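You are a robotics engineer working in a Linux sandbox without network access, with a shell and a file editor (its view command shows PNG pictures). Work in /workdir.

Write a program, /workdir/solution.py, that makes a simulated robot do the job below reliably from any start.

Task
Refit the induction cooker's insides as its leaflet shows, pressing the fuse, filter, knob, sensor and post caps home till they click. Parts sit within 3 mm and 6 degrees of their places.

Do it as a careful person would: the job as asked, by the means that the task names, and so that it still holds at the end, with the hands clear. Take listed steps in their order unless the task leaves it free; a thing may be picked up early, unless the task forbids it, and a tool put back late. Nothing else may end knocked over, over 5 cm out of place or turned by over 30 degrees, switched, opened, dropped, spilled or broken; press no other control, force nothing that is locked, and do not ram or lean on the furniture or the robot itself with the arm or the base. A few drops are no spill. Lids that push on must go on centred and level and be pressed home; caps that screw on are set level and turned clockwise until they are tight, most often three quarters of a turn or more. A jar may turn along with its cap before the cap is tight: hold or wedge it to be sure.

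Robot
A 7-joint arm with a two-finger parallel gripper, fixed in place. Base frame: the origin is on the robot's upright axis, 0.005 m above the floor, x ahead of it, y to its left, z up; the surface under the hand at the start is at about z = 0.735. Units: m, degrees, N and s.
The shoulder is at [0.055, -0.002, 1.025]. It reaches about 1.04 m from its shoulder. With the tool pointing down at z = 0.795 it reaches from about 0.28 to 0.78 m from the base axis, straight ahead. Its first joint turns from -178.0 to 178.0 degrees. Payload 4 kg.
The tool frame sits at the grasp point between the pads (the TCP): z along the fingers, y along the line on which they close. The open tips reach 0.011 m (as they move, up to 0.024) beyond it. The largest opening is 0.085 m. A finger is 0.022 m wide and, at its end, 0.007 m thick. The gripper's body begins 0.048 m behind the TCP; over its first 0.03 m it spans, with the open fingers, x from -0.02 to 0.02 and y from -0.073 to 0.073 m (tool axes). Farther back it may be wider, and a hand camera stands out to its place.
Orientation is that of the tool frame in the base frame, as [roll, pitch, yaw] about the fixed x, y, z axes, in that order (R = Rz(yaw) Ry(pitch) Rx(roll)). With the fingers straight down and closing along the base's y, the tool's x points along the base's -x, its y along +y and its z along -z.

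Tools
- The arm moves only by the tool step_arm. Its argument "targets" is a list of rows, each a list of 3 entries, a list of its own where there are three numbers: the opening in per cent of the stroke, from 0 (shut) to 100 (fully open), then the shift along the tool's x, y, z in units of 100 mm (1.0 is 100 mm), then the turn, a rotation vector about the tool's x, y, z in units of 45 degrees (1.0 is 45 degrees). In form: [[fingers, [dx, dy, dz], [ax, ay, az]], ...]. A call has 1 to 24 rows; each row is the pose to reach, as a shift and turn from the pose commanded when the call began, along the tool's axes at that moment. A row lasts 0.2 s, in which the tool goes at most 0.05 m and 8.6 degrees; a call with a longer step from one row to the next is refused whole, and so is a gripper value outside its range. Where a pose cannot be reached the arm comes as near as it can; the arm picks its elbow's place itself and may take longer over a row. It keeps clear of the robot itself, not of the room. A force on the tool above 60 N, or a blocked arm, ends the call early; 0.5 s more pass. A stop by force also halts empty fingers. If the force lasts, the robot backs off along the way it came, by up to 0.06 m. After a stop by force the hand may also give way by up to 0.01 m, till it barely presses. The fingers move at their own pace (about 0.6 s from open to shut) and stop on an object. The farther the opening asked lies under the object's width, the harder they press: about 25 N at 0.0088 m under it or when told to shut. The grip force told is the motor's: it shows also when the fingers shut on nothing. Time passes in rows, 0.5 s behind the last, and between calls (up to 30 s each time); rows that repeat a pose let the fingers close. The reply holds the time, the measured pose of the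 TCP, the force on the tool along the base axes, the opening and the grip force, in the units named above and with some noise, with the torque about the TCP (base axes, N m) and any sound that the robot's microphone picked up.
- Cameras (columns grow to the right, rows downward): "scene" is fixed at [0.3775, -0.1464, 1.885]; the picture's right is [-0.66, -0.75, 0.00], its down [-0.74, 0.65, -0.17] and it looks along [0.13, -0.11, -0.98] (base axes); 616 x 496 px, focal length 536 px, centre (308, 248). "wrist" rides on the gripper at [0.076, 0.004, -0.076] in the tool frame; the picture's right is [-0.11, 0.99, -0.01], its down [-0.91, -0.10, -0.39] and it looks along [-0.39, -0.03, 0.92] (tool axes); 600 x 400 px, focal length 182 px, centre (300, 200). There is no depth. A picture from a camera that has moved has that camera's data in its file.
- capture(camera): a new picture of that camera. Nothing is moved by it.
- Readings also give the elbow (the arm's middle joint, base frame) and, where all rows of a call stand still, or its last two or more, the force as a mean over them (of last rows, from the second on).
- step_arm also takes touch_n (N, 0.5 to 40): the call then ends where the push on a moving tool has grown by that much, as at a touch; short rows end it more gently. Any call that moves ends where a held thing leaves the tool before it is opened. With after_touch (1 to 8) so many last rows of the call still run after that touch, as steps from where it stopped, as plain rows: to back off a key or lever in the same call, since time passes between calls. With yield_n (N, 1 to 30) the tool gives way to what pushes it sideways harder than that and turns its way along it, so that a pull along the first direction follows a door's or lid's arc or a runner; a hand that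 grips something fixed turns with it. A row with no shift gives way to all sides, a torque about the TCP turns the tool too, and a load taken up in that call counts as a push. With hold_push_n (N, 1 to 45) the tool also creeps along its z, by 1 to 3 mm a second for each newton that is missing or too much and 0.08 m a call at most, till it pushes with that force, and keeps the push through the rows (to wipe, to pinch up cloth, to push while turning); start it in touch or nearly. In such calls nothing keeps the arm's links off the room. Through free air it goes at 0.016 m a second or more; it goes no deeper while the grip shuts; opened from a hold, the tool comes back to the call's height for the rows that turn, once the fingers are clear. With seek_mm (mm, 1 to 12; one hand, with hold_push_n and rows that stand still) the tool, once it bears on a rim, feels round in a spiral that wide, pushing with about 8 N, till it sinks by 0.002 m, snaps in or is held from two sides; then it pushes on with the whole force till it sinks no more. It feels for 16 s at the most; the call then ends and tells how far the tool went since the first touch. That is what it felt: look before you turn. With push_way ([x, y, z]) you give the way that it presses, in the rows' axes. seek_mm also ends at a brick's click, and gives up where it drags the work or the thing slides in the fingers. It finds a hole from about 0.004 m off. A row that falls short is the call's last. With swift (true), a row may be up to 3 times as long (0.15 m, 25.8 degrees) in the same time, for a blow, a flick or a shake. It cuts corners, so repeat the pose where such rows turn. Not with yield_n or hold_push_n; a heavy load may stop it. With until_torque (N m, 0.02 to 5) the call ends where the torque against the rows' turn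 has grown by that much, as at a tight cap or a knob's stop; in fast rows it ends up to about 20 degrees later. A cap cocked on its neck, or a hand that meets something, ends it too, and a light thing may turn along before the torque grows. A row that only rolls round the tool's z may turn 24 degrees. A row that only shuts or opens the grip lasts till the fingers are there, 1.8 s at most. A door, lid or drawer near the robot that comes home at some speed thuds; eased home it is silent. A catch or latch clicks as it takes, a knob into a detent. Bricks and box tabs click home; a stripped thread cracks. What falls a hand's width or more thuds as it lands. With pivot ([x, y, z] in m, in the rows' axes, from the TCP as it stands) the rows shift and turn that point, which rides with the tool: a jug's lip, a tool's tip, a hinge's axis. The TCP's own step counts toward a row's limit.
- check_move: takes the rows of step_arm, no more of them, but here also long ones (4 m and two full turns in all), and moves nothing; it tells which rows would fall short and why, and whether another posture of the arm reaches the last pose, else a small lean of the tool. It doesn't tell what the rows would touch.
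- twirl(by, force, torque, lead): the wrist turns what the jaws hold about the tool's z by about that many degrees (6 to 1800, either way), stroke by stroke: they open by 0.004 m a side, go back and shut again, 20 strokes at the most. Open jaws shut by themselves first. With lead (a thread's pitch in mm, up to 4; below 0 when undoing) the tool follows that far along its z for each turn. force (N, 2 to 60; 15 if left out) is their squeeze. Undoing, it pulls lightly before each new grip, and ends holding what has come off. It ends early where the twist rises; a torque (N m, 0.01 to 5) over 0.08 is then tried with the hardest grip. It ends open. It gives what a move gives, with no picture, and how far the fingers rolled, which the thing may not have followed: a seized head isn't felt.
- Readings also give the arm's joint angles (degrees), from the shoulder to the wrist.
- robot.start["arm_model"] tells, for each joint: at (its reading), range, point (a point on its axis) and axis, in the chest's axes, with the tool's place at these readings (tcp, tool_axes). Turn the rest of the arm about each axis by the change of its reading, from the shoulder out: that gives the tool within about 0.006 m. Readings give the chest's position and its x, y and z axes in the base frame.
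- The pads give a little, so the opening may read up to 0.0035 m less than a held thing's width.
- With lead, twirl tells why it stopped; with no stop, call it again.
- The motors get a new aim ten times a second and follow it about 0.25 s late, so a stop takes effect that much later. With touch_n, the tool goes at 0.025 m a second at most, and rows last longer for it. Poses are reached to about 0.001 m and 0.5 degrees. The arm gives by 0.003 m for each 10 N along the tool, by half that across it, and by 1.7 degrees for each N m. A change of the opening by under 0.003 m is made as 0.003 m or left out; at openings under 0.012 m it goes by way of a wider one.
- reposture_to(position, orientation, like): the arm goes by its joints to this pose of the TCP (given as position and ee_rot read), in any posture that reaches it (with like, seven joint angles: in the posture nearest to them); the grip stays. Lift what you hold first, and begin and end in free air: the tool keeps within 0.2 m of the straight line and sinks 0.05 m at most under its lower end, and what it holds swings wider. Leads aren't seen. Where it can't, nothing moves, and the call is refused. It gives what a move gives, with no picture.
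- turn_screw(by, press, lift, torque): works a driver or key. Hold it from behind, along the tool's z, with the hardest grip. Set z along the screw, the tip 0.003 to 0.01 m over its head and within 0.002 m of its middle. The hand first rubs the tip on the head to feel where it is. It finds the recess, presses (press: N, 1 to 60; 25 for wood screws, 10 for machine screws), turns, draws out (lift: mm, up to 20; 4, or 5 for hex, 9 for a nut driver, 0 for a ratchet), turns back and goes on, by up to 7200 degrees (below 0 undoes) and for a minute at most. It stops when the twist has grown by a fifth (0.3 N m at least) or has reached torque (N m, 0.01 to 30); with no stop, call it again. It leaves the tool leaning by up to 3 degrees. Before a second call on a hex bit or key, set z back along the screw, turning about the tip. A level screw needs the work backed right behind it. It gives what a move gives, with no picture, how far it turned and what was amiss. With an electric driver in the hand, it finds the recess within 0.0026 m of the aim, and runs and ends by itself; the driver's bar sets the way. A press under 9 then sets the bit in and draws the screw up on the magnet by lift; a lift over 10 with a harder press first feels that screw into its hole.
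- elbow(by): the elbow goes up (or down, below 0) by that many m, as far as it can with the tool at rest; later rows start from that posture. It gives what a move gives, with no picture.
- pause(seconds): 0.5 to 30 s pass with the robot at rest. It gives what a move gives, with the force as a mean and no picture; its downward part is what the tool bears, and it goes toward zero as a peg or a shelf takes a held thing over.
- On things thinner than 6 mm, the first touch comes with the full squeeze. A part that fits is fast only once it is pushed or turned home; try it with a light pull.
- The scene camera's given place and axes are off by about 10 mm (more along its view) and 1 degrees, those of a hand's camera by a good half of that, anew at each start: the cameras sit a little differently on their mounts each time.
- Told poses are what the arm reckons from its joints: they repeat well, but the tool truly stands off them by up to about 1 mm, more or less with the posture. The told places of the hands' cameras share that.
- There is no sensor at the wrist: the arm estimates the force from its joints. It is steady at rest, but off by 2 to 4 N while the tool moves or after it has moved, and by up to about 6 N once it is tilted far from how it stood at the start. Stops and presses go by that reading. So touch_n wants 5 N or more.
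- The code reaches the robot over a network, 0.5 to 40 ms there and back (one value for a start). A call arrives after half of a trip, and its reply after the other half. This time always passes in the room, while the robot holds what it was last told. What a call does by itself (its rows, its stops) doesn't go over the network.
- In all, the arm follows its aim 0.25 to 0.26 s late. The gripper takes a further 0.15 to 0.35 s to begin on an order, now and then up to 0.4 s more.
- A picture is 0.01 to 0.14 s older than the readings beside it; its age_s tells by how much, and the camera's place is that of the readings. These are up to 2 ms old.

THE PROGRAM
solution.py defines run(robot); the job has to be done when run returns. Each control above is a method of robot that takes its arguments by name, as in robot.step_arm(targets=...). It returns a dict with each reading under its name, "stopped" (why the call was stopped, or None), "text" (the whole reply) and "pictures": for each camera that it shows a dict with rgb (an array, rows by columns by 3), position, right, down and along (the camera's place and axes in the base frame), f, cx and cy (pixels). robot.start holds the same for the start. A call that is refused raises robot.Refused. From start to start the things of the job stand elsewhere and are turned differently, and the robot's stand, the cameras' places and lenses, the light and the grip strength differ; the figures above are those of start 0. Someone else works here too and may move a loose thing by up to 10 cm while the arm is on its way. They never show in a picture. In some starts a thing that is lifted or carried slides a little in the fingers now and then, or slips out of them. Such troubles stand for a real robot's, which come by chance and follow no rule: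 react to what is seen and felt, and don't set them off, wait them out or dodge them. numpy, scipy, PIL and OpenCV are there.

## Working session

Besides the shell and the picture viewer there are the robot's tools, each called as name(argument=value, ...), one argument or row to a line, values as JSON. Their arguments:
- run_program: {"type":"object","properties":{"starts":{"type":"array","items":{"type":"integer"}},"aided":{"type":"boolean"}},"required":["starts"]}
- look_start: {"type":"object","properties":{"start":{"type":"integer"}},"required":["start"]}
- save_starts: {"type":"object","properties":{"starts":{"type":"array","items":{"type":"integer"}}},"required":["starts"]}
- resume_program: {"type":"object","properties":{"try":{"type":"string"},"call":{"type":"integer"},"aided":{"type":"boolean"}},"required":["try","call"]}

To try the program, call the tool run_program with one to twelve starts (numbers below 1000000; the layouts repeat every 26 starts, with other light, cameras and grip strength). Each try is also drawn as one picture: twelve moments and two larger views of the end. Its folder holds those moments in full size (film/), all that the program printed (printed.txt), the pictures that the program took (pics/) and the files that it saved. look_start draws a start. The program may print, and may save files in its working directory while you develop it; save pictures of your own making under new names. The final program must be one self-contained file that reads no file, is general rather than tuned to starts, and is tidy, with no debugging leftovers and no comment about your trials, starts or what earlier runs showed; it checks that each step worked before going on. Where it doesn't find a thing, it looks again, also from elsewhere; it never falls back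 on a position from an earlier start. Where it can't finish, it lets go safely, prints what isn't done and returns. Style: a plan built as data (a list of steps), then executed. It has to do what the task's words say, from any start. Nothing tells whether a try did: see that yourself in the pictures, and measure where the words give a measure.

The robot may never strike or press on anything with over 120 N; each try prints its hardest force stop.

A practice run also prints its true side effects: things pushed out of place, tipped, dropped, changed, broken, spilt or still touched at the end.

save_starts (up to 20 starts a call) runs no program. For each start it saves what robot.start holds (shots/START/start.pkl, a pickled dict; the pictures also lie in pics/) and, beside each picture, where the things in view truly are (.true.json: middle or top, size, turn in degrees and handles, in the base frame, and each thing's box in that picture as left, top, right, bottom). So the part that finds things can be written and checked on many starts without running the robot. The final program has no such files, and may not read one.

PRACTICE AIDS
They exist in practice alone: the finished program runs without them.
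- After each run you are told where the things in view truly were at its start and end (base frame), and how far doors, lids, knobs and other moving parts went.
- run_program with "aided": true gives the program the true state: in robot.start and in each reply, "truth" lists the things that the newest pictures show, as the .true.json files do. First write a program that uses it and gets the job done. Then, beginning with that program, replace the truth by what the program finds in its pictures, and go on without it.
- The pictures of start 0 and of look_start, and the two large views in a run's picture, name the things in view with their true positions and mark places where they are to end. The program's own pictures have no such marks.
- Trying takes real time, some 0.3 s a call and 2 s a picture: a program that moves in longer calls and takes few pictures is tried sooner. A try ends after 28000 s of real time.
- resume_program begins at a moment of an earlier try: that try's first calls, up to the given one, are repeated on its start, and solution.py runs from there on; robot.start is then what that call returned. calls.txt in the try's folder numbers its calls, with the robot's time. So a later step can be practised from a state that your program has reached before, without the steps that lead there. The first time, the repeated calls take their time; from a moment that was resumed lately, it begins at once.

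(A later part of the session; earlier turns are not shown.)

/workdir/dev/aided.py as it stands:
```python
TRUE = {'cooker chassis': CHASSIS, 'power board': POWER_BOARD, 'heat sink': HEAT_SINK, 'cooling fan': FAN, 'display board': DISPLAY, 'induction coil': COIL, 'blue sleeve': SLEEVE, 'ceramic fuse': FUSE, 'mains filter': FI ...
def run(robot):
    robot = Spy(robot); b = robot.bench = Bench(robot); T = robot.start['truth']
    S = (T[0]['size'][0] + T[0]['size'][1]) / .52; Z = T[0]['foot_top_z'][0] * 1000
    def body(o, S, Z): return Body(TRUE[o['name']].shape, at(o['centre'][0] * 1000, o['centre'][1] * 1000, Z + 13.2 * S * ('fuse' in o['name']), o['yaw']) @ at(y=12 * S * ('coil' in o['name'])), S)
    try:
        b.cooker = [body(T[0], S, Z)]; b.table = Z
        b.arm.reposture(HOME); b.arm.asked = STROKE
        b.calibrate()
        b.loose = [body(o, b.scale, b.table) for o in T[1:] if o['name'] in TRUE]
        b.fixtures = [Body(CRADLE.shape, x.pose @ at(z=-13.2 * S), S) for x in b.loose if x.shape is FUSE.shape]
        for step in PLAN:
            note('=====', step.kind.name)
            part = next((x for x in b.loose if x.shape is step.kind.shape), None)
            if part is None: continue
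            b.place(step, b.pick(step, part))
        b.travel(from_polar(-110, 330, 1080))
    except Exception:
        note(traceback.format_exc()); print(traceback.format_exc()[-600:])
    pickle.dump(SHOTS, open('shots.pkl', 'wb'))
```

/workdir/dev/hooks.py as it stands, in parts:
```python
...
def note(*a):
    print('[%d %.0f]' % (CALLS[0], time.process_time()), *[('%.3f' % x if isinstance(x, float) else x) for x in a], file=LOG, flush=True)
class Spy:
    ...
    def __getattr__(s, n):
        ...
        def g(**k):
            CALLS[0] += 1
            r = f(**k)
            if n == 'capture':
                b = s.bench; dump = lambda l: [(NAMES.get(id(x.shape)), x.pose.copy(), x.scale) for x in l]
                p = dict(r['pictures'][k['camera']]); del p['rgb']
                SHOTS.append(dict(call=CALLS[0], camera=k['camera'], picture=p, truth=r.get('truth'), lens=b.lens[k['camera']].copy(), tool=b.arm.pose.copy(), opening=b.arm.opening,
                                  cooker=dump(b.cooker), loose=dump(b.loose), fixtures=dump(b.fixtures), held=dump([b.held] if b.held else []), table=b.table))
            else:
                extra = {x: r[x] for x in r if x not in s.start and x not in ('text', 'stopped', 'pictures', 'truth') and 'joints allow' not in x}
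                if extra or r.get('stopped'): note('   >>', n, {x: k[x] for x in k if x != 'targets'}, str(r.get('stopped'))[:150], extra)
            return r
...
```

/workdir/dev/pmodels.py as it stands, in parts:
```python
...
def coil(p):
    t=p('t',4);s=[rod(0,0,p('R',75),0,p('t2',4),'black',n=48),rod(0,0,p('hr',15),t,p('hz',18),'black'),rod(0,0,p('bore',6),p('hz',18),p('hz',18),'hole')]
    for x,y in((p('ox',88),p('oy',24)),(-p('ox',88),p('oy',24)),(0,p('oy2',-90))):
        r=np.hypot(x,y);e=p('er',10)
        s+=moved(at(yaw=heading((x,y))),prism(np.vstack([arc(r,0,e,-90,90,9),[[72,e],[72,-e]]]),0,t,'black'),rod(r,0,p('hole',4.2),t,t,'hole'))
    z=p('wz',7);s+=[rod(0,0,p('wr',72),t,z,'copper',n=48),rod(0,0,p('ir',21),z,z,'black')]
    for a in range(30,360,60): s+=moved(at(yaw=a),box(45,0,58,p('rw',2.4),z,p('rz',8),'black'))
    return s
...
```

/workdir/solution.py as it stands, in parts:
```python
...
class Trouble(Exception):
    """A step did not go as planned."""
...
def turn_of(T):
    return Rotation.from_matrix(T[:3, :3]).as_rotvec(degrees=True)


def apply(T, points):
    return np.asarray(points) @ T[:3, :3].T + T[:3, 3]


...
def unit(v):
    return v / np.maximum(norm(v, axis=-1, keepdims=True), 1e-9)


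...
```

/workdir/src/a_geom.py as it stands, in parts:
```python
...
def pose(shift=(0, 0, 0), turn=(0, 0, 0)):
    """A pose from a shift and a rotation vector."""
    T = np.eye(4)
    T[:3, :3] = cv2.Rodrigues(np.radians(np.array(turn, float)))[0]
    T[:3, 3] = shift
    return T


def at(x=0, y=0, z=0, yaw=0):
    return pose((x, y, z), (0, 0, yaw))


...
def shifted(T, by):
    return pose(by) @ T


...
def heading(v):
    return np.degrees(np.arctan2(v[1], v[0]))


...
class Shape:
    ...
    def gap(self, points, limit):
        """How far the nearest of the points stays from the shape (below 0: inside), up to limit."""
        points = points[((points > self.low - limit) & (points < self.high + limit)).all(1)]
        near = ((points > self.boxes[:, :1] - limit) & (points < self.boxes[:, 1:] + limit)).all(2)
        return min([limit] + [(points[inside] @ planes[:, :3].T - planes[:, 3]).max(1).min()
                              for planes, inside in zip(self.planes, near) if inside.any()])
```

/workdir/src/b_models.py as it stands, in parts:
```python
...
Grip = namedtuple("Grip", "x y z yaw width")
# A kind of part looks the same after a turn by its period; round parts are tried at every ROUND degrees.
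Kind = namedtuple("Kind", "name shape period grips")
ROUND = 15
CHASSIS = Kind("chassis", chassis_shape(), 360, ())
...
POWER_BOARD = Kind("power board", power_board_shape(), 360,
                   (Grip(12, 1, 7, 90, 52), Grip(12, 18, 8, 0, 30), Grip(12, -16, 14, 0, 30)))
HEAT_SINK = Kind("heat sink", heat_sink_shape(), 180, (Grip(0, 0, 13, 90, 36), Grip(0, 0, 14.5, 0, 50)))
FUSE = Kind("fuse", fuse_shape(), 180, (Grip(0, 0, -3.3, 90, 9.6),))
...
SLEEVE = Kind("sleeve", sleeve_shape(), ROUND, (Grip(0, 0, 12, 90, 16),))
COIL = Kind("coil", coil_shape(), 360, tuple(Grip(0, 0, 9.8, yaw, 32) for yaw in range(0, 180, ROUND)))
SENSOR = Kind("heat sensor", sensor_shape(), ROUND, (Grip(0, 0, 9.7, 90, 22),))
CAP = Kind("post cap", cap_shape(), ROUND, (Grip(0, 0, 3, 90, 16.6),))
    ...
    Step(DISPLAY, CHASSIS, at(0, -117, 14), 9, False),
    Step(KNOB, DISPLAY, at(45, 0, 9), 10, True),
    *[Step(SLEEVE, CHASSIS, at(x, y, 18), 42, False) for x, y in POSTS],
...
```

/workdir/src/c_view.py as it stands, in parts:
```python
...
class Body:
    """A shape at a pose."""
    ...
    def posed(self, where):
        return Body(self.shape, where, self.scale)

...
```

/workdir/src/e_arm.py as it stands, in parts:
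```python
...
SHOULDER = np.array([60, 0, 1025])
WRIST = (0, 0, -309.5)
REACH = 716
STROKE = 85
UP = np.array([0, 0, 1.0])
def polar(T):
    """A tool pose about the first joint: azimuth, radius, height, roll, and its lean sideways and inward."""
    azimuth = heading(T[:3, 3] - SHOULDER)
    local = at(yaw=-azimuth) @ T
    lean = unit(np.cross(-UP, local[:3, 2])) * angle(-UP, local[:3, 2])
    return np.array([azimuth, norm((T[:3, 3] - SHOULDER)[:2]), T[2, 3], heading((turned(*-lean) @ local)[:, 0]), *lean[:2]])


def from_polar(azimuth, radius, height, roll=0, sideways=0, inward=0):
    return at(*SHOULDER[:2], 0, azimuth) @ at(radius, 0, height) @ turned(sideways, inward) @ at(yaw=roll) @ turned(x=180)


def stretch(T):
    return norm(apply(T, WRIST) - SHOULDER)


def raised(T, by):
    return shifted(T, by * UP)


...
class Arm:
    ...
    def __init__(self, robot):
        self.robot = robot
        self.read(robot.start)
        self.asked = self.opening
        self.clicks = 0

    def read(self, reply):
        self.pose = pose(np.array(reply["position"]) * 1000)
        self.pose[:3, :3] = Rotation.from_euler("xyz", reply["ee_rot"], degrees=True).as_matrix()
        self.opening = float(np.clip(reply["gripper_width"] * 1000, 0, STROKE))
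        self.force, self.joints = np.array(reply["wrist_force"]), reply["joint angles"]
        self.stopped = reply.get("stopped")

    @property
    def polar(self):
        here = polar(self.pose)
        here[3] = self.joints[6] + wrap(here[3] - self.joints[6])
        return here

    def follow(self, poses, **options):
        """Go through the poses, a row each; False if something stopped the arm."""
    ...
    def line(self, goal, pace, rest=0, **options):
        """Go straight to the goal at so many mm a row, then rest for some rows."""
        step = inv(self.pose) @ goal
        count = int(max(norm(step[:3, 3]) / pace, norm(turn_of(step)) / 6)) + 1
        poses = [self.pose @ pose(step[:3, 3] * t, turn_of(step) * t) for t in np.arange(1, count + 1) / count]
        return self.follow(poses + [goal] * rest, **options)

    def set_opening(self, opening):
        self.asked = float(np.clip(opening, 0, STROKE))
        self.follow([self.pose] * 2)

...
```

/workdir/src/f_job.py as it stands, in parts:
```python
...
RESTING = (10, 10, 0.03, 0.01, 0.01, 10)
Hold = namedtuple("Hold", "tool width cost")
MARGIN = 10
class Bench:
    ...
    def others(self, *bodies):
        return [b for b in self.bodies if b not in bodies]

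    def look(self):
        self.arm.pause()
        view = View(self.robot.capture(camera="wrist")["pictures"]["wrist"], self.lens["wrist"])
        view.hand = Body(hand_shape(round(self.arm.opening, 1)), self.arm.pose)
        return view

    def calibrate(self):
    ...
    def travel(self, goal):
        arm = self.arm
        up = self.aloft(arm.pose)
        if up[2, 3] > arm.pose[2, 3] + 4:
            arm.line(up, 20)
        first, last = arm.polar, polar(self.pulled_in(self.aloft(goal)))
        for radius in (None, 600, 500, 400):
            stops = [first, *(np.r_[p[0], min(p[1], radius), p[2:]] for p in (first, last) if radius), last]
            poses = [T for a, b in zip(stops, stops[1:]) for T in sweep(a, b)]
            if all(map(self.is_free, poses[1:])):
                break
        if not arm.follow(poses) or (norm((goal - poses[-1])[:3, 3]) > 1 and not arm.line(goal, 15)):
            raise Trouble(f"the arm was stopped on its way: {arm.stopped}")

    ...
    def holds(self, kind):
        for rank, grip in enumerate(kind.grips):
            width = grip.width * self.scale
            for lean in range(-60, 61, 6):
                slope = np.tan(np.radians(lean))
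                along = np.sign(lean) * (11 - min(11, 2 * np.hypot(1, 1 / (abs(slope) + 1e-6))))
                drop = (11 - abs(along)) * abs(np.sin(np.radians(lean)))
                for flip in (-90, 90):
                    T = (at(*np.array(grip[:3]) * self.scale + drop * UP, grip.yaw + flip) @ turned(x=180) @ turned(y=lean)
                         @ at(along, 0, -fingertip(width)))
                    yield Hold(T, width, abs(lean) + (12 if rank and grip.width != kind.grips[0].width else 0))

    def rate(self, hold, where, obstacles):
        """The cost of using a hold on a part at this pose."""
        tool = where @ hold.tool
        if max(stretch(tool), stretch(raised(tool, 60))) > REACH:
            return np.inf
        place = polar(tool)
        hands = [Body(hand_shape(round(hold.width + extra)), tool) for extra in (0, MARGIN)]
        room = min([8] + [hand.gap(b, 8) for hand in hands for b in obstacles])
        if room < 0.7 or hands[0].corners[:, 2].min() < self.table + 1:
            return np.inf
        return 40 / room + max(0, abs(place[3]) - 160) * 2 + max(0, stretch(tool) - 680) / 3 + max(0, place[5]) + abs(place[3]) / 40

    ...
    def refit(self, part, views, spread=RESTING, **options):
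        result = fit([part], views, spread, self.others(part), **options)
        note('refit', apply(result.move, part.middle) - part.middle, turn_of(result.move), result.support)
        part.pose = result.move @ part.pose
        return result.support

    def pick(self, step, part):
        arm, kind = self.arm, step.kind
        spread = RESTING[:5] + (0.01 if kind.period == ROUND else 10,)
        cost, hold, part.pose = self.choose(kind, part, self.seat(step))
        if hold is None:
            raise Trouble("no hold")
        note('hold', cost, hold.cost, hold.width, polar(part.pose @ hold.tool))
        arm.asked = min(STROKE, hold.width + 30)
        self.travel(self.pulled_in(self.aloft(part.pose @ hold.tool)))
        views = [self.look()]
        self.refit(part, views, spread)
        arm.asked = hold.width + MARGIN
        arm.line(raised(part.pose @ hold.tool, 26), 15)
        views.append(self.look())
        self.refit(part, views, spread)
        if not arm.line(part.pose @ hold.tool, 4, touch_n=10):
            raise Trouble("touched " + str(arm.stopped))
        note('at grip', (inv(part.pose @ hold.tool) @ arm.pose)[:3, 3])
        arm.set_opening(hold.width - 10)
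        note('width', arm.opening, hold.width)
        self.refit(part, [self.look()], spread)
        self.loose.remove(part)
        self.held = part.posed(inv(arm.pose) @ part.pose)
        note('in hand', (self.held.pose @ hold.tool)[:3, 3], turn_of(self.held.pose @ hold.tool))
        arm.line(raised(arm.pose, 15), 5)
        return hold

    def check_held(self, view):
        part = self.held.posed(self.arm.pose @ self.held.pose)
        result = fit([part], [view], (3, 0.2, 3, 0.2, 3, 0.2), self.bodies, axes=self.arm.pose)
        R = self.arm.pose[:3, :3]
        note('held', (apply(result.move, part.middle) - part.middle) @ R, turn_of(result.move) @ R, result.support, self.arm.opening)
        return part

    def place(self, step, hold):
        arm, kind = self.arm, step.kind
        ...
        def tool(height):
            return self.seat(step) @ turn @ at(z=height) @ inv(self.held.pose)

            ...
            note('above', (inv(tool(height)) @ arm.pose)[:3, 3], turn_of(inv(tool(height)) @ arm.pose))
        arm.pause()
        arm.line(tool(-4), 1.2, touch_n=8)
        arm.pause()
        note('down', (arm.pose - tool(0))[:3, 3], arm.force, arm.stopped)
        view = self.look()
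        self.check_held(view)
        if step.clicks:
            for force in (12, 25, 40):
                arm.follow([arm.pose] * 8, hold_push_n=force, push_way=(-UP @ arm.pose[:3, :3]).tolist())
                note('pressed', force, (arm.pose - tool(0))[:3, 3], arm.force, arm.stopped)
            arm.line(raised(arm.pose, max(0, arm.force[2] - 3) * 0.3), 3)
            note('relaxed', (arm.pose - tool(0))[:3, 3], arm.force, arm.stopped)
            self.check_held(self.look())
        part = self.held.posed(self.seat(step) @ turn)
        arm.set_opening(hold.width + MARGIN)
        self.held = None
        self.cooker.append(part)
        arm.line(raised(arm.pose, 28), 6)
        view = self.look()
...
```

resume_program(
  try="007_start7",
  call=352,
)

```text
start 7: the program ran to its end; ended at 545 s after 74 calls; force stops 0; side effects: none; picture: runs/009_start7/film.png
truly, at the start (base frame, m): cooker chassis middle [0.351, -0.427, 0.774], turned -144.0 degrees; power board middle [0.672, -0.292, 0.758], turned -128.0 degrees; heat sink middle [0.54, -0.159, 0.757], turned -118.0 degrees; cooling fan middle [0.564, -0.01, 0.753], turned 172.0 degrees; display board middle [0.424, -0.142, 0.754], turned -121.0 degrees; induction coil middle [0.282, -0.807, 0.753], turned -131.0 degrees; blue sleeve middle [0.194, -0.549, 0.758], turned -45.0 degrees; blue sleeve middle [0.541, -0.559, 0.758], turned 13.0 degrees; blue sleeve middle [0.147, -0.51, 0.758], turned -124.0 degrees; ceramic fuse middle [0.457, -0.251, 0.757], turned 66.0 degrees; mains filter middle [0.643, -0.15, 0.756], turned 9.0 degrees; red dial knob middle [0.341, -0.2, 0.752], turned -154.0 degrees; heat sensor middle [0.396, -0.649, 0.753], turned -103.0 degrees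; green post cap middle [0.147, -0.587, 0.752], turned -135.0 degrees; green post cap middle [0.093, -0.645, 0.752], turned -75.0 degrees; green post cap middle [0.243, -0.556, 0.752], turned 134.0 degrees
truly, at the end (base frame, m): cooker chassis middle [0.351, -0.427, 0.774], turned -143.0 degrees; power board middle [0.403, -0.497, 0.772], turned -143.0 degrees; heat sink middle [0.451, -0.48, 0.773], turned -143.0 degrees; cooling fan middle [0.374, -0.367, 0.761], turned 127.0 degrees; display board middle [0.282, -0.335, 0.768], turned -143.0 degrees; induction coil middle [0.228, -0.813, 0.753], turned -132.0 degrees; blue sleeve middle [0.441, -0.402, 0.776], turned -7.0 degrees; blue sleeve middle [0.3, -0.506, 0.776], turned -8.0 degrees; blue sleeve middle [0.303, -0.363, 0.776], turned -98.0 degrees; ceramic fuse middle [0.347, -0.52, 0.77], turned 37.0 degrees; mains filter middle [0.286, -0.432, 0.764], turned -143.0 degrees; red dial knob middle [0.246, -0.361, 0.775], turned 96.0 degrees; heat sensor middle [0.396, -0.649, 0.753], turned -103.0 degrees; green post cap middle [0.093, -0.645, 0.752], turned -75.0 degrees; green post cap middle [0.243, -0.556, 0.752], turned 134.0 degrees
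30 770 z 837.4 dz 11.4 tq 26.33 +load 31.34 f -7.4 -8.6 54.4 False
30 785 z 834.2 dz 12.2 tq 26.89 +load 31.99 f -6.6 -8.6 56.5 False
30 800 z 834.5 dz 12.1 tq 27.49 +load 32.69 f -6.6 -7.4 58.6 False
30 815 z 834.6 dz 4.7 tq 28.13 +load 33.43 f -9.8 -10.7 61.8 False
15 740 z 835.8 dz 11.5 tq 27.26 +load 32.07 f -7.3 -7.1 59.4 False
15 755 z 835.2 dz 12.2 tq 27.85 +load 32.75 f -7.7 -6.8 61.9 False
15 770 z 834.7 dz 12.1 tq 28.44 +load 33.44 f -8.0 -9.4 65.0 False
15 785 z 801.7 dz -0.2 tq 29.21 +load 34.31 f -7.1 -7.5 71.9 True
45 790 z 834.8 dz 12.2 tq 25.56 +load 30.70 f -7.6 -6.8 53.3 False
45 805 z 835.6 dz 12.2 tq 26.13 +load 31.36 f -8.1 -10.1 54.9 False
45 820 z 835.0 dz 12.7 tq 26.70 +load 32.03 f -8.6 -9.1 56.5 False
45 835 z 833.8 dz 12.8 tq 27.26 +load 32.69 f -8.5 -8.1 58.4 False
45 850 z 833.5 dz -4.3 tq 27.90 +load 33.42 f -9.7 -7.1 61.5 False
58 810 z 834.9 dz 15.3 tq 25.60 +load 30.86 f -7.8 -0.1 56.5 True
58 825 z 831.1 dz 11.7 tq 26.11 +load 31.47 f 0.7 -1.7 58.1 False
58 840 z 835.5 dz 12.1 tq 26.67 +load 32.13 f -0.1 -0.7 59.2 False
58 855 z 834.9 dz 12.1 tq 27.21 +load 32.76 f -0.8 -1.5 60.7 False
58 870 z 835.0 dz 12.1 tq 27.78 +load 33.43 f 0.0 -0.9 62.4 False
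58 885 z 834.8 dz 12.0 tq 28.27 +load 34.03 f -1.7 -2.8 64.0 False
58 900 z 834.7 dz 12.1 tq 28.84 +load 34.69 f -1.6 -0.5 65.9 False
58 915 z 835.2 dz 11.8 tq 29.41 +load 35.36 f -2.6 -2.0 67.9 False
```

```bash
cd /workdir && grep -v ">> pause" runs/009_start7/log.txt | grep stopped | cut -c1-500; python - <<'E'
exec(open('/workdir/dev/common.py').read())
for k in range(26):
    T=json.load(open(f'shots/{k}/pics/000_scene.true.json'))['things'];o={t['name']:t for t in T}
    c=o['cooker chassis'];S=(c['size'][0]+c['size'][1])/.52;t=o['induction coil']
    P=at(*np.array(t['centre'])*1000,t['yaw'])@at(y=12*S);P[2,3]=0;coil=Body(COIL.shape,P,S);p=P[:2,3]-(60,0)
    ob=[Body(kd.shape,at(*np.array(t['centre'][:2])*1000,0,t['yaw']),S) for t in T for n,kd in(('chassis',CHASSIS),('sensor',SENSOR),('cap',CAP)) if n in t['name']]
    def free(a):
        for d in range(0,260,10):
            b=coil.posed(shifted(P,-d*at(yaw=heading(p)+a)[:3,0]))
            if min(b.gap(x,4) for x in ob)<4: break
        return int(norm(b.pose[:2,3]-(60,0)))
    print(k,'%.2f r %.0f az %.0f'%(S,norm(p),heading(p)),[free(a) for a in(-45,-30,-15,0,15,30,45)] if norm(p)>740 else '',[ (np.round(t['centre'],2),t['size'],t['yaw']) for t in T if 'leaf' in t['name']])
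E
```

```text
0 1.07 r 718 az -64  []
1 1.08 r 694 az -83  []
2 0.96 r 780 az -74 [780, 780, 780, 780, 780, 780, 780] []
3 0.96 r 701 az -81  []
4 1.05 r 722 az -69  []
5 1.02 r 848 az -46 [749, 705, 713, 707, 684, 721, 743] []
6 1.04 r 711 az -69  []
7 0.99 r 847 az -74 [773, 761, 703, 686, 674, 712, 725] []
8 1.08 r 700 az -71  []
9 1.06 r 714 az -76  []
10 1.00 r 776 az -67 [722, 675, 566, 596, 613, 603, 735] []
11 0.95 r 694 az -70  []
12 1.07 r 816 az -76 [689, 642, 587, 636, 681, 706, 723] []
13 0.95 r 811 az -77 [769, 768, 772, 771, 762, 768, 750] []
14 0.97 r 709 az -73  []
15 1.05 r 782 az -79 [734, 714, 676, 632, 676, 673, 715] []
16 0.98 r 705 az -73  []
17 0.99 r 836 az -77 [762, 742, 730, 745, 749, 767, 719] []
18 1.05 r 677 az -40  []
19 0.95 r 805 az -72 [750, 736, 727, 704, 661, 639, 652] []
20 1.04 r 752 az -80 [678, 650, 627, 602, 561, 634, 678] []
21 1.03 r 826 az -77 [777, 749, 700, 605, 644, 707, 715] []
22 1.03 r 815 az -83 [766, 746, 699, 644, 671, 680, 741] []
23 1.08 r 747 az -67 [725, 720, 698, 666, 669, 670, 673] []
24 1.01 r 766 az -79 [686, 648, 669, 675, 698, 706, 686] []
25 0.93 r 692 az -40  []
```

```bash
cd /workdir && ls runs/009_start7 runs/009_start7/pics; cat runs/009_start7/log.txt | head -5; tail -32 runs/009_start7/calls.txt | head -12; python - <<'E'
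import json,pickle
for k in range(32):
    for c in('scene','wrist'):
        T=json.load(open(f'/workdir/shots/{k}/pics/000_{c}.true.json'))['things']
        print(*[(k,c,t['centre'],t['size'],t['yaw']) for t in T if 'leaf' in t['name']],end='')
E
```

```text
runs/009_start7:
calls.txt
film
film.png
log.txt
pics
printed.txt
solution.py

runs/009_start7/pics:
396_wrist.json
396_wrist.png
473_wrist.json
473_wrist.png
395 508.4 s step_arm
396 510.1 s step_arm
397 511.2 s pause
398 512.7 s step_arm
399 514.1 s step_arm
400 515.1 s step_arm
401 516.2 s step_arm
402 517.3 s pause
403 518.6 s step_arm
404 520.4 s step_arm
405 521.5 s pause
406 522.8 s step_arm
```

```bash
cd /workdir && python - <<'E'
s=open('src/e_arm.py').read()
s=s.replace('''def raised(T, by):''','''def strain(T, weight):
    """The torque (N m) that the shoulder needs to hold the arm and a load at this tool pose."""
    wrist, distance = apply(T, WRIST) - SHOULDER, stretch(T)
    bend = np.arccos(min(1, (UPPER_ARM ** 2 + distance ** 2 - FOREARM ** 2) / (2 * UPPER_ARM * distance)))
    elbow = UPPER_ARM * np.sin(np.arccos(wrist[2] / distance) - bend)
    return (19.4 * (elbow + norm(wrist[:2])) + (10 + weight) * (T[:3, 3] - SHOULDER)[:2] @ unit(wrist[:2])) / 1000


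def raised(T, by):''').replace("REACH = 716\n","UPPER_ARM, FOREARM = 420.8, 314.3\nREACH = 716\nSTRENGTH = 33\n")
s=s.replace('''        self.read(robot.start)
        self.asked = self.opening
        self.clicks = 0
''','''        self.clicks = 0
        self.read(robot.start)
        self.asked = self.opening
''').replace('''        self.stopped = reply.get("stopped")
''','''        self.stopped = reply.get("stopped")
        self.clicks += any(sound in str(reply.get("heard")) for sound in ("snap", "click"))
''')
open('src/e_arm.py','w').write(s)
s=open('src/b_models.py').read()
s=s.replace('Kind = namedtuple("Kind", "name shape period grips")','Kind = namedtuple("Kind", "name shape period grips weight", defaults=[1])')
s=s.replace("Grip(12, -16, 14, 0, 30)))","Grip(12, -16, 14, 0, 30)), 3)").replace("for yaw in range(0, 180, ROUND)))","for yaw in range(0, 180, ROUND)), 8)")
s=s.replace("at(45, 0, 9), 10","at(45, 0, 9.1), 10")
open('src/b_models.py','w').write(s)
s=open('src/f_job.py').read()
s=s.replace('"tool width cost")','"tool width cost weight")').replace("else 0))\n\n    def rate","else 0), kind.weight * self.scale ** 3)\n\n    def rate")
s=s.replace("return 40 / room +","return 40 / room + 30 * max(0, strain(tool, hold.weight) - STRENGTH) +")
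s=s.replace('''        if up[2, 3] > arm.pose[2, 3] + 4:
            arm.line(up, 20)
''','''        if up[2, 3] > arm.pose[2, 3] + 4 and not arm.line(up, 20):
            raise Trouble("no lift")
''')
s=s.replace('''        arm.set_opening(hold.width - 10)
        note('width', arm.opening, hold.width)
        self.refit(part, [self.look()], spread)
        self.loose.remove(part)
        self.held = part.posed(inv(arm.pose) @ part.pose)
        note('in hand', (self.held.pose @ hold.tool)[:3, 3], turn_of(self.held.pose @ hold.tool))
        arm.line(raised(arm.pose, 15), 5)
''','''        self.refit(part, views[1:] + [self.look()], spread)
        arm.set_opening(0)
        note('width', arm.opening, hold.width)
        view = self.look()
        self.loose.remove(part)
        if kind.period != ROUND and kind is not COIL:
            part.pose = part.pose @ at(yaw=heading(arm.pose[:, 1]) - heading((part.pose @ hold.tool)[:, 1]))
        self.held = part.posed(inv(arm.pose) @ part.pose)
        self.held.pose[1, 3] -= (self.held.pose @ hold.tool)[1, 3]
        note('in hand', (self.held.pose @ hold.tool)[:3, 3], turn_of(self.held.pose @ hold.tool))
        self.check_held(view)
        ground = arm.pose[2, 3]
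        arm.line(raised(arm.pose, 8), 4)
        for _ in range(12):
            note('lift', arm.pose[2, 3] - ground, strain(arm.pose, 0), arm.polar[1], arm.force)
            if arm.pose[2, 3] > ground + 6:
                break
            arm.line(from_polar(*arm.polar - (0, 15, 0, 0, 0, 0)), 5)
''')
s=s.replace('''        views = [self.look()]
''','''        views = [self.look()]
        aid(self, part)
''')
s=s.replace('''        return part

    def place''','''        note('   truly', true_offset(part, R), self.arm.force)
        if self.arm.opening < 5:
            raise Trouble('dropped')
        return part

    def place''')
a=s.index("            for force in (12, 25, 40):");b=s.index("            arm.line(raised(arm.pose, max(0")
s=s[:a]+'''            clicks = arm.clicks
            for force in (15, 25, 35, 44):
                arm.follow([arm.pose] * 6, hold_push_n=force, push_way=(-UP @ arm.pose[:3, :3]).tolist())
                note('pressed', force, (arm.pose - tool(0))[:3, 3], arm.force, arm.stopped)
                if arm.clicks > clicks:
                    break
'''+s[b:]
open('src/f_job.py','w').write(s)
s=open('dev/hooks.py').read()
s=s.replace("'pictures', 'truth')","'pictures', 'truth', 'mean force', 'stops so far') and 'stopped in' not in x").replace("if x != 'targets'}, str(r.get('stopped'))[:150]","if x not in ('targets', 'push_way')}, str(r.get('stopped')).split('the force on the tool changed')[0][:200]")
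open('dev/hooks.py','w').write(s)
s=open('dev/aided.py').read()
s=s.replace("def run(robot):",'''def nearest_truth(part):
    c = [o for o in SHOTS[-1]['truth'] or [] if o['name'] in TRUE and TRUE[o['name']].shape is part.shape]
    return min(c, key=lambda o: norm(np.array(o['centre']) * 1000 - part.middle), default=None)
def true_offset(part, R):
    o = nearest_truth(part)
    return o and ((np.array(o['centre']) * 1000 - part.middle) @ R, o.get('tilt'))
def aid(b, part):
    o = nearest_truth(part)
    d = o and np.array(o['centre']) * 1000 - part.middle
    if o and norm(d) > 3: note('MOVED', d, o['yaw']); raise Trouble('moved')
def run(robot):''')
s=s.replace("            b.place(step, b.pick(step, part))\n",'''            for attempt in range(3):
                try:
                    b.place(step, b.pick(step, part)); break
                except Trouble as e:
                    note('TROUBLE', e)
                    if str(e) != 'moved':
                        b.look(); b.held = None; b.arm.set_opening(b.arm.opening + 10); b.arm.line(raised(b.arm.pose, 30), 10); b.look()
                    b.travel(from_polar(-110, 330, 1080)); robot.capture(camera='scene')
                    c = [o for o in SHOTS[-1]['truth'] if TRUE.get(o['name']) is step.kind and all(norm(np.array(o['centre']) * 1000 - x.middle) > 4 for x in b.others(part))]
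                    note('NOW', c); o = c[0]
                    if o['tilt'] > 3 or abs(o['foot_top_z'][0] * 1000 - Z) > 2 and step.kind is not FUSE: raise
                    part.pose = body(o, b.scale, b.table).pose
                    if part not in b.loose: b.loose.append(part)
''').replace("        b.calibrate()\n","        b.travel(from_polar(-110, 330, 1080)); robot.capture(camera='scene'); b.calibrate()\n").replace("        b.travel(from_polar(-110, 330, 1080))\n","        b.travel(from_polar(-110, 330, 1080)); robot.capture(camera='scene')\n").replace("[-600:]","[-100:]")
open('dev/aided.py','w').write(s)
E
cat src/*.py dev/hooks.py dev/aided.py > solution.py; python -c "import solution"; rm -f log.txt
```

```text
(no output)
```

run_program(
  starts=[0,1,2,3,4,6,12,13],
  aided=true,
)

```text
start 0: the program ran to its end; ended at 94 s after 44 calls; force stops 0; side effects: none; picture: runs/010_start0/film.png
truly, at the start (base frame, m): cooker chassis middle [0.476, -0.34, 0.768], turned -131.0 degrees; power board middle [0.776, -0.272, 0.75], turned -131.0 degrees; heat sink middle [0.624, -0.158, 0.749], turned 41.0 degrees; cooling fan middle [0.71, -0.165, 0.745], turned 71.0 degrees; display board middle [0.559, -0.072, 0.746], turned -129.0 degrees; induction coil middle [0.387, -0.653, 0.745], turned 39.0 degrees; blue sleeve middle [0.304, -0.433, 0.75], turned 13.0 degrees; blue sleeve middle [0.264, -0.387, 0.75], turned -106.0 degrees; blue sleeve middle [0.251, -0.553, 0.75], turned 167.0 degrees; ceramic fuse middle [0.786, -0.06, 0.749], turned -100.0 degrees; mains filter middle [0.682, -0.093, 0.748], turned 33.0 degrees; red dial knob middle [0.191, -0.557, 0.743], turned -71.0 degrees; heat sensor middle [0.729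, 0.078, 0.745], turned 133.0 degrees; green post cap middle [0.314, -0.793, 0.743], turned -67.0 degrees; green post cap middle [0.242, -0.612, 0.743], turned 168.0 degrees; green post cap middle [0.273, -0.511, 0.743], turned 155.0 degrees
truly, at the end (base frame, m): cooker chassis middle [0.523, -0.386, 0.768], turned -130.0 degrees; power board middle [0.776, -0.272, 0.75], turned -131.0 degrees; heat sink middle [0.624, -0.158, 0.749], turned 41.0 degrees; cooling fan middle [0.71, -0.165, 0.745], turned 71.0 degrees; display board middle [0.559, -0.072, 0.746], turned -129.0 degrees; induction coil middle [0.387, -0.653, 0.745], turned 39.0 degrees; blue sleeve middle [0.304, -0.433, 0.75], turned 13.0 degrees; blue sleeve middle [0.264, -0.387, 0.75], turned -106.0 degrees; blue sleeve middle [0.251, -0.553, 0.75], turned 167.0 degrees; ceramic fuse middle [0.786, -0.06, 0.749], turned -100.0 degrees; mains filter middle [0.682, -0.093, 0.748], turned 33.0 degrees; red dial knob middle [0.191, -0.557, 0.743], turned -71.0 degrees; heat sensor middle [0.729, 0.078, 0.745], turned 133.0 degrees; green post cap middle [0.314, -0.793, 0.743], turned -67.0 degrees; green post cap middle [0.242, -0.612, 0.743], turned 168.0 degrees; green post cap middle [0.273, -0.511, 0.743], turned 155.0 degrees
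ne 785, in seat
    host = next(b for b in self.cooker if b.shape is step.host.shape)
StopIteration

start 1: the program ran to its end; ended at 89 s after 41 calls; force stops 0; side effects: none; picture: runs/010_start1/film.png
truly, at the start (base frame, m): cooker chassis middle [0.38, -0.457, 0.772], turned -134.0 degrees; power board middle [0.679, -0.336, 0.755], turned 69.0 degrees; heat sink middle [0.556, -0.315, 0.753], turned -154.0 degrees; cooling fan middle [0.601, -0.133, 0.75], turned 42.0 degrees; display board middle [0.46, -0.208, 0.75], turned -156.0 degrees; induction coil middle [0.16, -0.695, 0.75], turned 58.0 degrees; blue sleeve middle [0.169, -0.473, 0.755], turned 160.0 degrees; blue sleeve middle [-0.011, -0.606, 0.755], turned -60.0 degrees; blue sleeve middle [0.029, -0.545, 0.755], turned 8.0 degrees; ceramic fuse middle [0.066, -0.515, 0.754], turned 102.0 degrees; mains filter middle [0.475, -0.264, 0.753], turned 50.0 degrees; red dial knob middle [0.614, -0.264, 0.748], turned 117.0 degrees; heat sensor middle [0.119, -0.434, 0.75], turned -104.0 degrees; green post cap middle [0.53, -0.247, 0.748], turned -170.0 degrees; green post cap middle [0.307, -0.265, 0.748], turned 34.0 degrees; green post cap middle [0.163, -0.392, 0.748], turned -149.0 degrees
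truly, at the end (base frame, m): cooker chassis middle [0.38, -0.457, 0.772], turned -134.0 degrees; power board middle [0.679, -0.336, 0.755], turned 69.0 degrees; heat sink middle [0.556, -0.315, 0.753], turned -154.0 degrees; cooling fan middle [0.601, -0.133, 0.75], turned 42.0 degrees; display board middle [0.46, -0.208, 0.75], turned -156.0 degrees; induction coil middle [0.16, -0.695, 0.75], turned 58.0 degrees; blue sleeve middle [0.169, -0.473, 0.755], turned 160.0 degrees; blue sleeve middle [-0.011, -0.606, 0.755], turned -60.0 degrees; blue sleeve middle [0.029, -0.545, 0.755], turned 8.0 degrees; ceramic fuse middle [0.066, -0.515, 0.754], turned 102.0 degrees; mains filter middle [0.475, -0.264, 0.753], turned 50.0 degrees; red dial knob middle [0.614, -0.264, 0.748], turned 117.0 degrees; heat sensor middle [0.119, -0.434, 0.75], turned -104.0 degrees; green post cap middle [0.53, -0.247, 0.748], turned -170.0 degrees; green post cap middle [0.307, -0.265, 0.748], turned 34.0 degrees; green post cap middle [0.163, -0.392, 0.748], turned -149.0 degrees
ne 785, in seat
    host = next(b for b in self.cooker if b.shape is step.host.shape)
StopIteration

start 2: the program ran to its end; ended at 114 s after 87 calls; force stops 0; side effects: the hand isn't clear of wc sink; picture: runs/010_start2/film.png
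truly, at the start (base frame, m): cooker chassis middle [0.409, -0.522, 0.779], turned -149.0 degrees; power board middle [0.681, -0.389, 0.763], turned -146.0 degrees; heat sink middle [0.541, -0.353, 0.762], turned -136.0 degrees; cooling fan middle [0.661, -0.154, 0.759], turned 110.0 degrees; display board middle [0.547, -0.211, 0.759], turned -153.0 degrees; induction coil middle [0.284, -0.743, 0.759], turned 127.0 degrees; blue sleeve middle [0.097, -0.59, 0.763], turned -160.0 degrees; blue sleeve middle [0.618, -0.302, 0.763], turned 84.0 degrees; blue sleeve middle [0.118, -0.643, 0.763], turned 155.0 degrees; ceramic fuse middle [0.772, -0.458, 0.762], turned -102.0 degrees; mains filter middle [0.177, -0.5, 0.761], turned -76.0 degrees; red dial knob middle [0.189, -0.622, 0.757], turned 174.0 degrees; heat sensor middle [0.368, -0.318, 0.759], turned 7.0 degrees; green post cap middle [0.207, -0.564, 0.757], turned -4.0 degrees; green post cap middle [0.02, -0.637, 0.757], turned 137.0 degrees; green post cap middle [0.678, -0.249, 0.757], turned -94.0 degrees
truly, at the end (base frame, m): cooker chassis middle [0.409, -0.522, 0.779], turned -149.0 degrees; power board middle [0.453, -0.595, 0.777], turned -149.0 degrees; heat sink middle [0.502, -0.584, 0.778], turned -149.0 degrees; cooling fan middle [0.661, -0.154, 0.759], turned 110.0 degrees; display board middle [0.547, -0.211, 0.759], turned -153.0 degrees; induction coil middle [0.284, -0.743, 0.759], turned 127.0 degrees; blue sleeve middle [0.097, -0.59, 0.763], turned -160.0 degrees; blue sleeve middle [0.618, -0.302, 0.763], turned 84.0 degrees; blue sleeve middle [0.118, -0.643, 0.763], turned 155.0 degrees; ceramic fuse middle [0.772, -0.458, 0.762], turned -102.0 degrees; mains filter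 middle [0.177, -0.5, 0.761], turned -76.0 degrees; red dial knob middle [0.189, -0.622, 0.757], turned 174.0 degrees; heat sensor middle [0.368, -0.318, 0.759], turned 7.0 degrees; green post cap middle [0.207, -0.564, 0.757], turned -4.0 degrees; green post cap middle [0.02, -0.637, 0.757], turned 137.0 degrees; green post cap middle [0.678, -0.249, 0.757], turned -94.0 degrees
                              ^^^^^^^^^^^
AttributeError: 'NoneType' object has no attribute 'copy'

start 3: the program ran to its end; ended at 679 s after 550 calls; force stops 0; side effects: none; picture: runs/010_start3/film.png
truly, at the start (base frame, m): cooker chassis middle [0.43, -0.431, 0.773], turned -143.0 degrees; power board middle [0.722, -0.274, 0.758], turned -141.0 degrees; heat sink middle [0.584, -0.236, 0.756], turned 68.0 degrees; cooling fan middle [0.687, -0.084, 0.753], turned -33.0 degrees; display board middle [0.396, -0.194, 0.754], turned -144.0 degrees; induction coil middle [0.178, -0.697, 0.753], turned 67.0 degrees; blue sleeve middle [0.256, -0.43, 0.758], turned -12.0 degrees; blue sleeve middle [0.232, -0.504, 0.758], turned 124.0 degrees; blue sleeve middle [0.303, -0.51, 0.758], turned 24.0 degrees; ceramic fuse middle [0.498, -0.231, 0.757], turned 143.0 degrees; mains filter middle [0.559, -0.163, 0.756], turned 24.0 degrees; red dial knob middle [0.146, -0.433, 0.752], turned 118.0 degrees; heat sensor middle [0.247, -0.322, 0.753], turned 105.0 degrees; green post cap middle [0.208, -0.459, 0.752], turned -47.0 degrees; green post cap middle [0.318, -0.589, 0.752], turned 21.0 degrees; green post cap middle [0.382, -0.63, 0.752], turned 0.0 degrees
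truly, at the end (base frame, m): cooker chassis middle [0.43, -0.432, 0.773], turned -143.0 degrees; power board middle [0.481, -0.5, 0.771], turned -143.0 degrees; heat sink middle [0.529, -0.484, 0.772], turned -143.0 degrees; cooling fan middle [0.452, -0.374, 0.761], turned -53.0 degrees; display board middle [0.363, -0.342, 0.767], turned -143.0 degrees; induction coil middle [0.429, -0.43, 0.797], turned -143.0 degrees; blue sleeve middle [0.381, -0.508, 0.775], turned 154.0 degrees; blue sleeve middle [0.383, -0.369, 0.775], turned 82.0 degrees; ceramic fuse middle [0.427, -0.521, 0.769], turned 37.0 degrees; mains filter middle [0.368, -0.436, 0.764], turned -143.0 degrees; red dial knob middle [0.328, -0.368, 0.774], turned 50.0 degrees; heat sensor middle [0.436, -0.44, 0.808], turned 112.0 degrees; green post cap middle [0.517, -0.407, 0.802], turned 57.0 degrees; green post cap middle [0.382, -0.508, 0.802], turned -38.0 degrees; green post cap middle [0.383, -0.37, 0.802], turned 18.0 degrees

start 4: the program ran to its end; ended at 662 s after 564 calls; force stops 0; side effects: none; picture: runs/010_start4/film.png
truly, at the start (base frame, m): cooker chassis middle [0.512, -0.401, 0.764], turned -123.0 degrees; power board middle [0.791, -0.264, 0.747], turned -142.0 degrees; heat sink middle [0.682, 0.049, 0.746], turned -114.0 degrees; cooling fan middle [0.624, -0.223, 0.742], turned 177.0 degrees; display board middle [0.55, -0.07, 0.742], turned -143.0 degrees; induction coil middle [0.309, -0.669, 0.742], turned -112.0 degrees; blue sleeve middle [0.3, -0.516, 0.747], turned 164.0 degrees; blue sleeve middle [0.294, -0.34, 0.747], turned -42.0 degrees; blue sleeve middle [0.359, -0.56, 0.747], turned -9.0 degrees; ceramic fuse middle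 [0.55, -0.19, 0.746], turned 45.0 degrees; mains filter middle [0.099, -0.563, 0.745], turned -123.0 degrees; red dial knob middle [0.206, -0.449, 0.74], turned -21.0 degrees; heat sensor middle [0.686, -0.08, 0.742], turned 34.0 degrees; green post cap middle [0.384, -0.233, 0.74], turned 140.0 degrees; green post cap middle [0.203, -0.533, 0.74], turned 60.0 degrees; green post cap middle [0.161, -0.557, 0.74], turned 164.0 degrees
truly, at the end (base frame, m): cooker chassis middle [0.512, -0.401, 0.764], turned -122.0 degrees; power board middle [0.6, -0.456, 0.765], turned -122.0 degrees; heat sink middle [0.643, -0.421, 0.764], turned -122.0 degrees; cooling fan middle [0.512, -0.333, 0.75], turned 148.0 degrees; display board middle [0.408, -0.335, 0.757], turned -122.0 degrees; induction coil middle [0.509, -0.399, 0.792], turned -122.0 degrees; blue sleeve middle [0.628, -0.341, 0.749], turned 51.0 degrees; blue sleeve middle [0.479, -0.508, 0.749], turned 46.0 degrees; blue sleeve middle [0.44, -0.356, 0.766], turned 13.0 degrees; ceramic fuse middle [0.534, -0.497, 0.763], turned -108.0 degrees; mains filter middle [0.448, -0.434, 0.758], turned -122.0 degrees; red dial knob middle [0.383, -0.375, 0.765], turned -77.0 degrees; heat sensor middle [0.521, -0.406, 0.802], turned -1.0 degrees; green post cap middle [0.603, -0.331, 0.75], turned 126.0 degrees; green post cap middle [0.506, -0.532, 0.749], turned 9.0 degrees; green post cap middle [0.44, -0.355, 0.794], turned -167.0 degrees

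start 6: the program ran to its end; ended at 689 s after 568 calls; force stops 0; side effects: none; picture: runs/010_start6/film.png
truly, at the start (base frame, m): cooker chassis middle [0.419, -0.402, 0.762], turned -143.0 degrees; power board middle [0.797, -0.276, 0.746], turned -155.0 degrees; heat sink middle [0.571, -0.241, 0.744], turned 24.0 degrees; cooling fan middle [0.507, -0.184, 0.741], turned -110.0 degrees; display board middle [0.467, -0.074, 0.741], turned -135.0 degrees; induction coil middle [0.31, -0.652, 0.741], turned -149.0 degrees; blue sleeve middle [0.15, -0.454, 0.746], turned -128.0 degrees; blue sleeve middle [0.149, -0.729, 0.746], turned -68.0 degrees; blue sleeve middle [0.078, -0.508, 0.746], turned -105.0 degrees; ceramic fuse middle [0.708, -0.199, 0.745], turned 149.0 degrees; mains filter middle [0.646, -0.124, 0.744], turned -146.0 degrees; red dial knob middle [0.305, -0.247, 0.739], turned 14.0 degrees; heat sensor middle [0.624, -0.327, 0.741], turned 50.0 degrees; green post cap middle [0.139, -0.509, 0.739], turned -118.0 degrees; green post cap middle [0.359, -0.17, 0.739], turned -13.0 degrees; green post cap middle [0.07, -0.475, 0.739], turned 146.0 degrees
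truly, at the end (base frame, m): cooker chassis middle [0.419, -0.403, 0.762], turned -143.0 degrees; power board middle [0.474, -0.476, 0.76], turned -143.0 degrees; heat sink middle [0.525, -0.458, 0.762], turned 37.0 degrees; cooling fan middle [0.443, -0.34, 0.749], turned -143.0 degrees; display board middle [0.347, -0.306, 0.756], turned -143.0 degrees; induction coil middle [0.417, -0.4, 0.788], turned -143.0 degrees; blue sleeve middle [0.367, -0.484, 0.765], turned -54.0 degrees; blue sleeve middle [0.369, -0.335, 0.765], turned -54.0 degrees; ceramic fuse middle [0.416, -0.499, 0.758], turned 37.0 degrees; mains filter middle [0.352, -0.408, 0.752], turned 37.0 degrees; red dial knob middle [0.31, -0.334, 0.764], turned -78.0 degrees; heat sensor middle [0.425, -0.411, 0.799], turned 22.0 degrees; green post cap middle [0.513, -0.375, 0.792], turned -29.0 degrees; green post cap middle [0.367, -0.485, 0.794], turned -104.0 degrees; green post cap middle [0.369, -0.336, 0.794], turned -166.0 degrees

start 12: the program ran to its end; ended at 522 s after 418 calls; force stops 0; side effects: none; picture: runs/010_start12/film.png
truly, at the start (base frame, m): cooker chassis middle [0.441, -0.421, 0.763], turned -124.0 degrees; power board middle [0.762, -0.303, 0.746], turned -146.0 degrees; heat sink middle [0.659, -0.25, 0.744], turned 46.0 degrees; cooling fan middle [0.711, -0.098, 0.741], turned 127.0 degrees; display board middle [0.453, -0.128, 0.741], turned -141.0 degrees; induction coil middle [0.26, -0.778, 0.741], turned -166.0 degrees; blue sleeve middle [0.514, -0.626, 0.746], turned -26.0 degrees; blue sleeve middle [0.228, -0.542, 0.746], turned -71.0 degrees; blue sleeve middle [0.209, -0.574, 0.746], turned -106.0 degrees; ceramic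 fuse middle [0.562, -0.227, 0.745], turned -143.0 degrees; mains filter middle [0.126, -0.685, 0.744], turned 138.0 degrees; red dial knob middle [0.491, -0.259, 0.739], turned 31.0 degrees; heat sensor middle [0.067, -0.651, 0.741], turned -99.0 degrees; green post cap middle [0.128, -0.606, 0.739], turned -130.0 degrees; green post cap middle [0.245, -0.36, 0.739], turned -127.0 degrees; green post cap middle [0.549, -0.126, 0.739], turned 47.0 degrees
truly, at the end (base frame, m): 
n run
    note('NOW', c); o = c[0]
                        ~^^^
IndexError: list index out of range

start 13: the program ran to its end; ended at 86 s after 44 calls; force stops 0; side effects: none; picture: runs/010_start13/film.png
truly, at the start (base frame, m): cooker chassis middle [0.475, -0.442, 0.775], turned -133.0 degrees; power board middle [0.657, -0.297, 0.76], turned -121.0 degrees; heat sink middle [0.562, -0.239, 0.758], turned -126.0 degrees; cooling fan middle [0.512, -0.146, 0.755], turned -101.0 degrees; display board middle [0.401, -0.174, 0.756], turned -122.0 degrees; induction coil middle [0.235, -0.797, 0.755], turned -52.0 degrees; blue sleeve middle [0.359, -0.292, 0.76], turned -163.0 degrees; blue sleeve middle [0.18, -0.547, 0.76], turned -18.0 degrees; blue sleeve middle [0.334, -0.588, 0.76], turned -169.0 degrees; ceramic fuse middle [0.121, -0.547, 0.759], turned 148.0 degrees; mains filter middle [0.26, -0.364, 0.758], turned -180.0 degrees; red dial knob middle [0.546, 0.009, 0.754], turned -163.0 degrees; heat sensor middle [0.18, -0.447, 0.755], turned 17.0 degrees; green post cap middle [0.093, -0.62, 0.754], turned 3.0 degrees; green post cap middle [0.628, -0.175, 0.754], turned -32.0 degrees; green post cap middle [0.215, -0.619, 0.754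], turned 109.0 degrees
truly, at the end (base frame, m): cooker chassis middle [0.475, -0.442, 0.775], turned -133.0 degrees; power board middle [0.657, -0.297, 0.76], turned -121.0 degrees; heat sink middle [0.562, -0.239, 0.758], turned -126.0 degrees; cooling fan middle [0.512, -0.146, 0.755], turned -101.0 degrees; display board middle [0.401, -0.174, 0.756], turned -122.0 degrees; induction coil middle [0.235, -0.797, 0.755], turned -52.0 degrees; blue sleeve middle [0.359, -0.292, 0.76], turned -163.0 degrees; blue sleeve middle [0.18, -0.547, 0.76], turned -18.0 degrees; blue sleeve middle [0.334, -0.588, 0.76], turned -169.0 degrees; ceramic fuse middle [0.121, -0.547, 0.759], turned 148.0 degrees; mains filter middle [0.26, -0.364, 0.758], turned -180.0 degrees; red dial knob middle [0.546, 0.009, 0.754], turned -163.0 degrees; heat sensor middle [0.18, -0.447, 0.755], turned 17.0 degrees; green post cap middle [0.093, -0.62, 0.754], turned 3.0 degrees; green post cap middle [0.628, -0.175, 0.754], turned -32.0 degrees; green post cap middle [0.215, -0.619, 0.754], turned 109.0 degrees
ne 785, in seat
    host = next(b for b in self.cooker if b.shape is step.host.shape)
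StopIteration
```

```bash
cd /workdir; for k in 0 1 13; do echo "--- $k"; grep -v '^ ' runs/010_start$k/log.txt | cut -c1-170 | head -4; done; for k in 2 3 4 6 12; do echo "--- $k"; grep -E "lens|TROUBLE|MOVED|NOW|>>" runs/010_start$k/log.txt | grep -v -E "'touch_n': 8\} stopped in row [0-9]+:  \{\}|hold_push.*snap" | cut -c1-250; done
```

```text
--- 0
[22 1] lens fingers [-2.81 -1.87 -3.31 -0.03  0.04 -0.05] 0.485
[22 2] lens [-3.56 -1.29 -3.78  0.41  0.24 -0.34] [ 474.18 -340.25  728.52] [  -1.87   -0.3  -130.71] 1.118 0.249
[22 2] ===== power board
[22 2] hold 35.395 24 33.531 [-21.2  741.28 769.07 -19.8   -4.06 -11.29]
--- 1
[21 1] lens fingers [-0.63  5.9   3.36  0.   -0.01  0.  ] 0.112
[21 2] lens [ 1.43 -2.07  1.09  0.55 -0.33  0.73] [ 379.85 -456.24  743.18] [  -0.01   -0.38 -134.35] 1.093 0.406
[21 2] ===== power board
[21 2] hold 23.983 0 56.814 [-27.44 701.64 770.35  96.44   0.    -0.  ]
--- 13
[22 1] lens fingers [2.15 2.07 2.38 0.   0.   0.  ] 0.103
[22 2] lens [ 0.39  2.72  4.54 -1.56  0.13 -0.97] [ 474.49 -441.27  743.25] [   0.18   -0.1  -131.81] 0.999 0.248
[22 2] ===== power board
[22 2] hold 22.886 12 29.956 [-27.39 650.01 780.67  -3.61  -0.     0.  ]
--- 2
[21 1] lens fingers [ 3.76  2.23 -4.7   0.01 -0.    0.14] 0.398
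[21 2] lens [ 4.24  2.6  -4.93  0.34 -0.05  0.39] [ 408.95 -521.48  749.83] [   0.19    0.08 -149.41] 0.963 0.614
[85 4] TROUBLE no hold
    view = View(self.robot.capture(camera="wrist")["pictures"]["wrist"], self.lens["wrist"])
--- 3
[21 1] lens fingers [ 1.27  5.72 -0.02 -0.04 -0.    0.11] 0.290
[21 2] lens [ 2.24  4.55  0.87 -0.87 -0.19  0.58] [ 429.39 -431.57  744.83] [  -0.14   -0.01 -143.25] 0.960 0.650
[111 5]    >> step_arm {'touch_n': 8} stopped in row 11:  {'heard': 'snap'}
[416 21]    >> step_arm {'touch_n': 8} stopped in row 13:  {'heard': 'snap'}
[427 22]    >> step_arm {} None {'heard': 'pop'}
--- 4
[22 1] lens fingers [-0.79 -1.95 -4.85  0.   -0.   -0.  ] 0.145
[22 2] lens [-0.87 -5.04 -2.45  0.67  0.15 -0.25] [ 512.93 -401.6   733.28] [   0.02   -0.13 -122.23] 1.080 0.619
[210 7] TROUBLE dropped
[220 7] NOW [{'name': 'display board', 'centre': [0.505, -0.126, 0.742], 'size': [0.158, 0.032, 0.02], 'yaw': -143.0, 'tilt': 0, 'foot_top_z': [0.733, 0.752]}]
--- 6
[21 1] lens fingers [-0.61 -3.1   3.85 -0.    0.09  0.18] 0.356
[21 2] lens [-1.12 -3.59  4.06 -0.23  0.51  0.41] [ 419.23 -402.01  731.05] [  -0.12    0.05 -143.02] 1.036 0.718
[135 5] TROUBLE dropped
[145 5] NOW [{'name': 'mains filter', 'centre': [0.612, -0.203, 0.744], 'size': [0.046, 0.027, 0.025], 'yaw': -144.0, 'tilt': 0, 'foot_top_z': [0.731, 0.756]}]
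[283 9]    >> step_arm {} None {'heard': 'pop'}
--- 12
[21 1] lens fingers [-2.86 -0.02 -1.86 -0.01 -0.01  0.01] 0.151
[21 2] lens [ 0.84 -0.02 -5.13  0.86 -0.03  0.81] [ 441.28 -420.85  730.43] [   0.18    0.8  -124.98] 1.063 0.424
[410 18]    >> step_arm {} stopped in row 9: the held thing left the tool; the commanded pose is now the measured one {}
[410 18] TROUBLE the arm was stopped on its way: stopped in row 9: the held thing left the tool; the commanded pose is now the measured one
[418 18] NOW []
    note('NOW', c); o = c[0]
```

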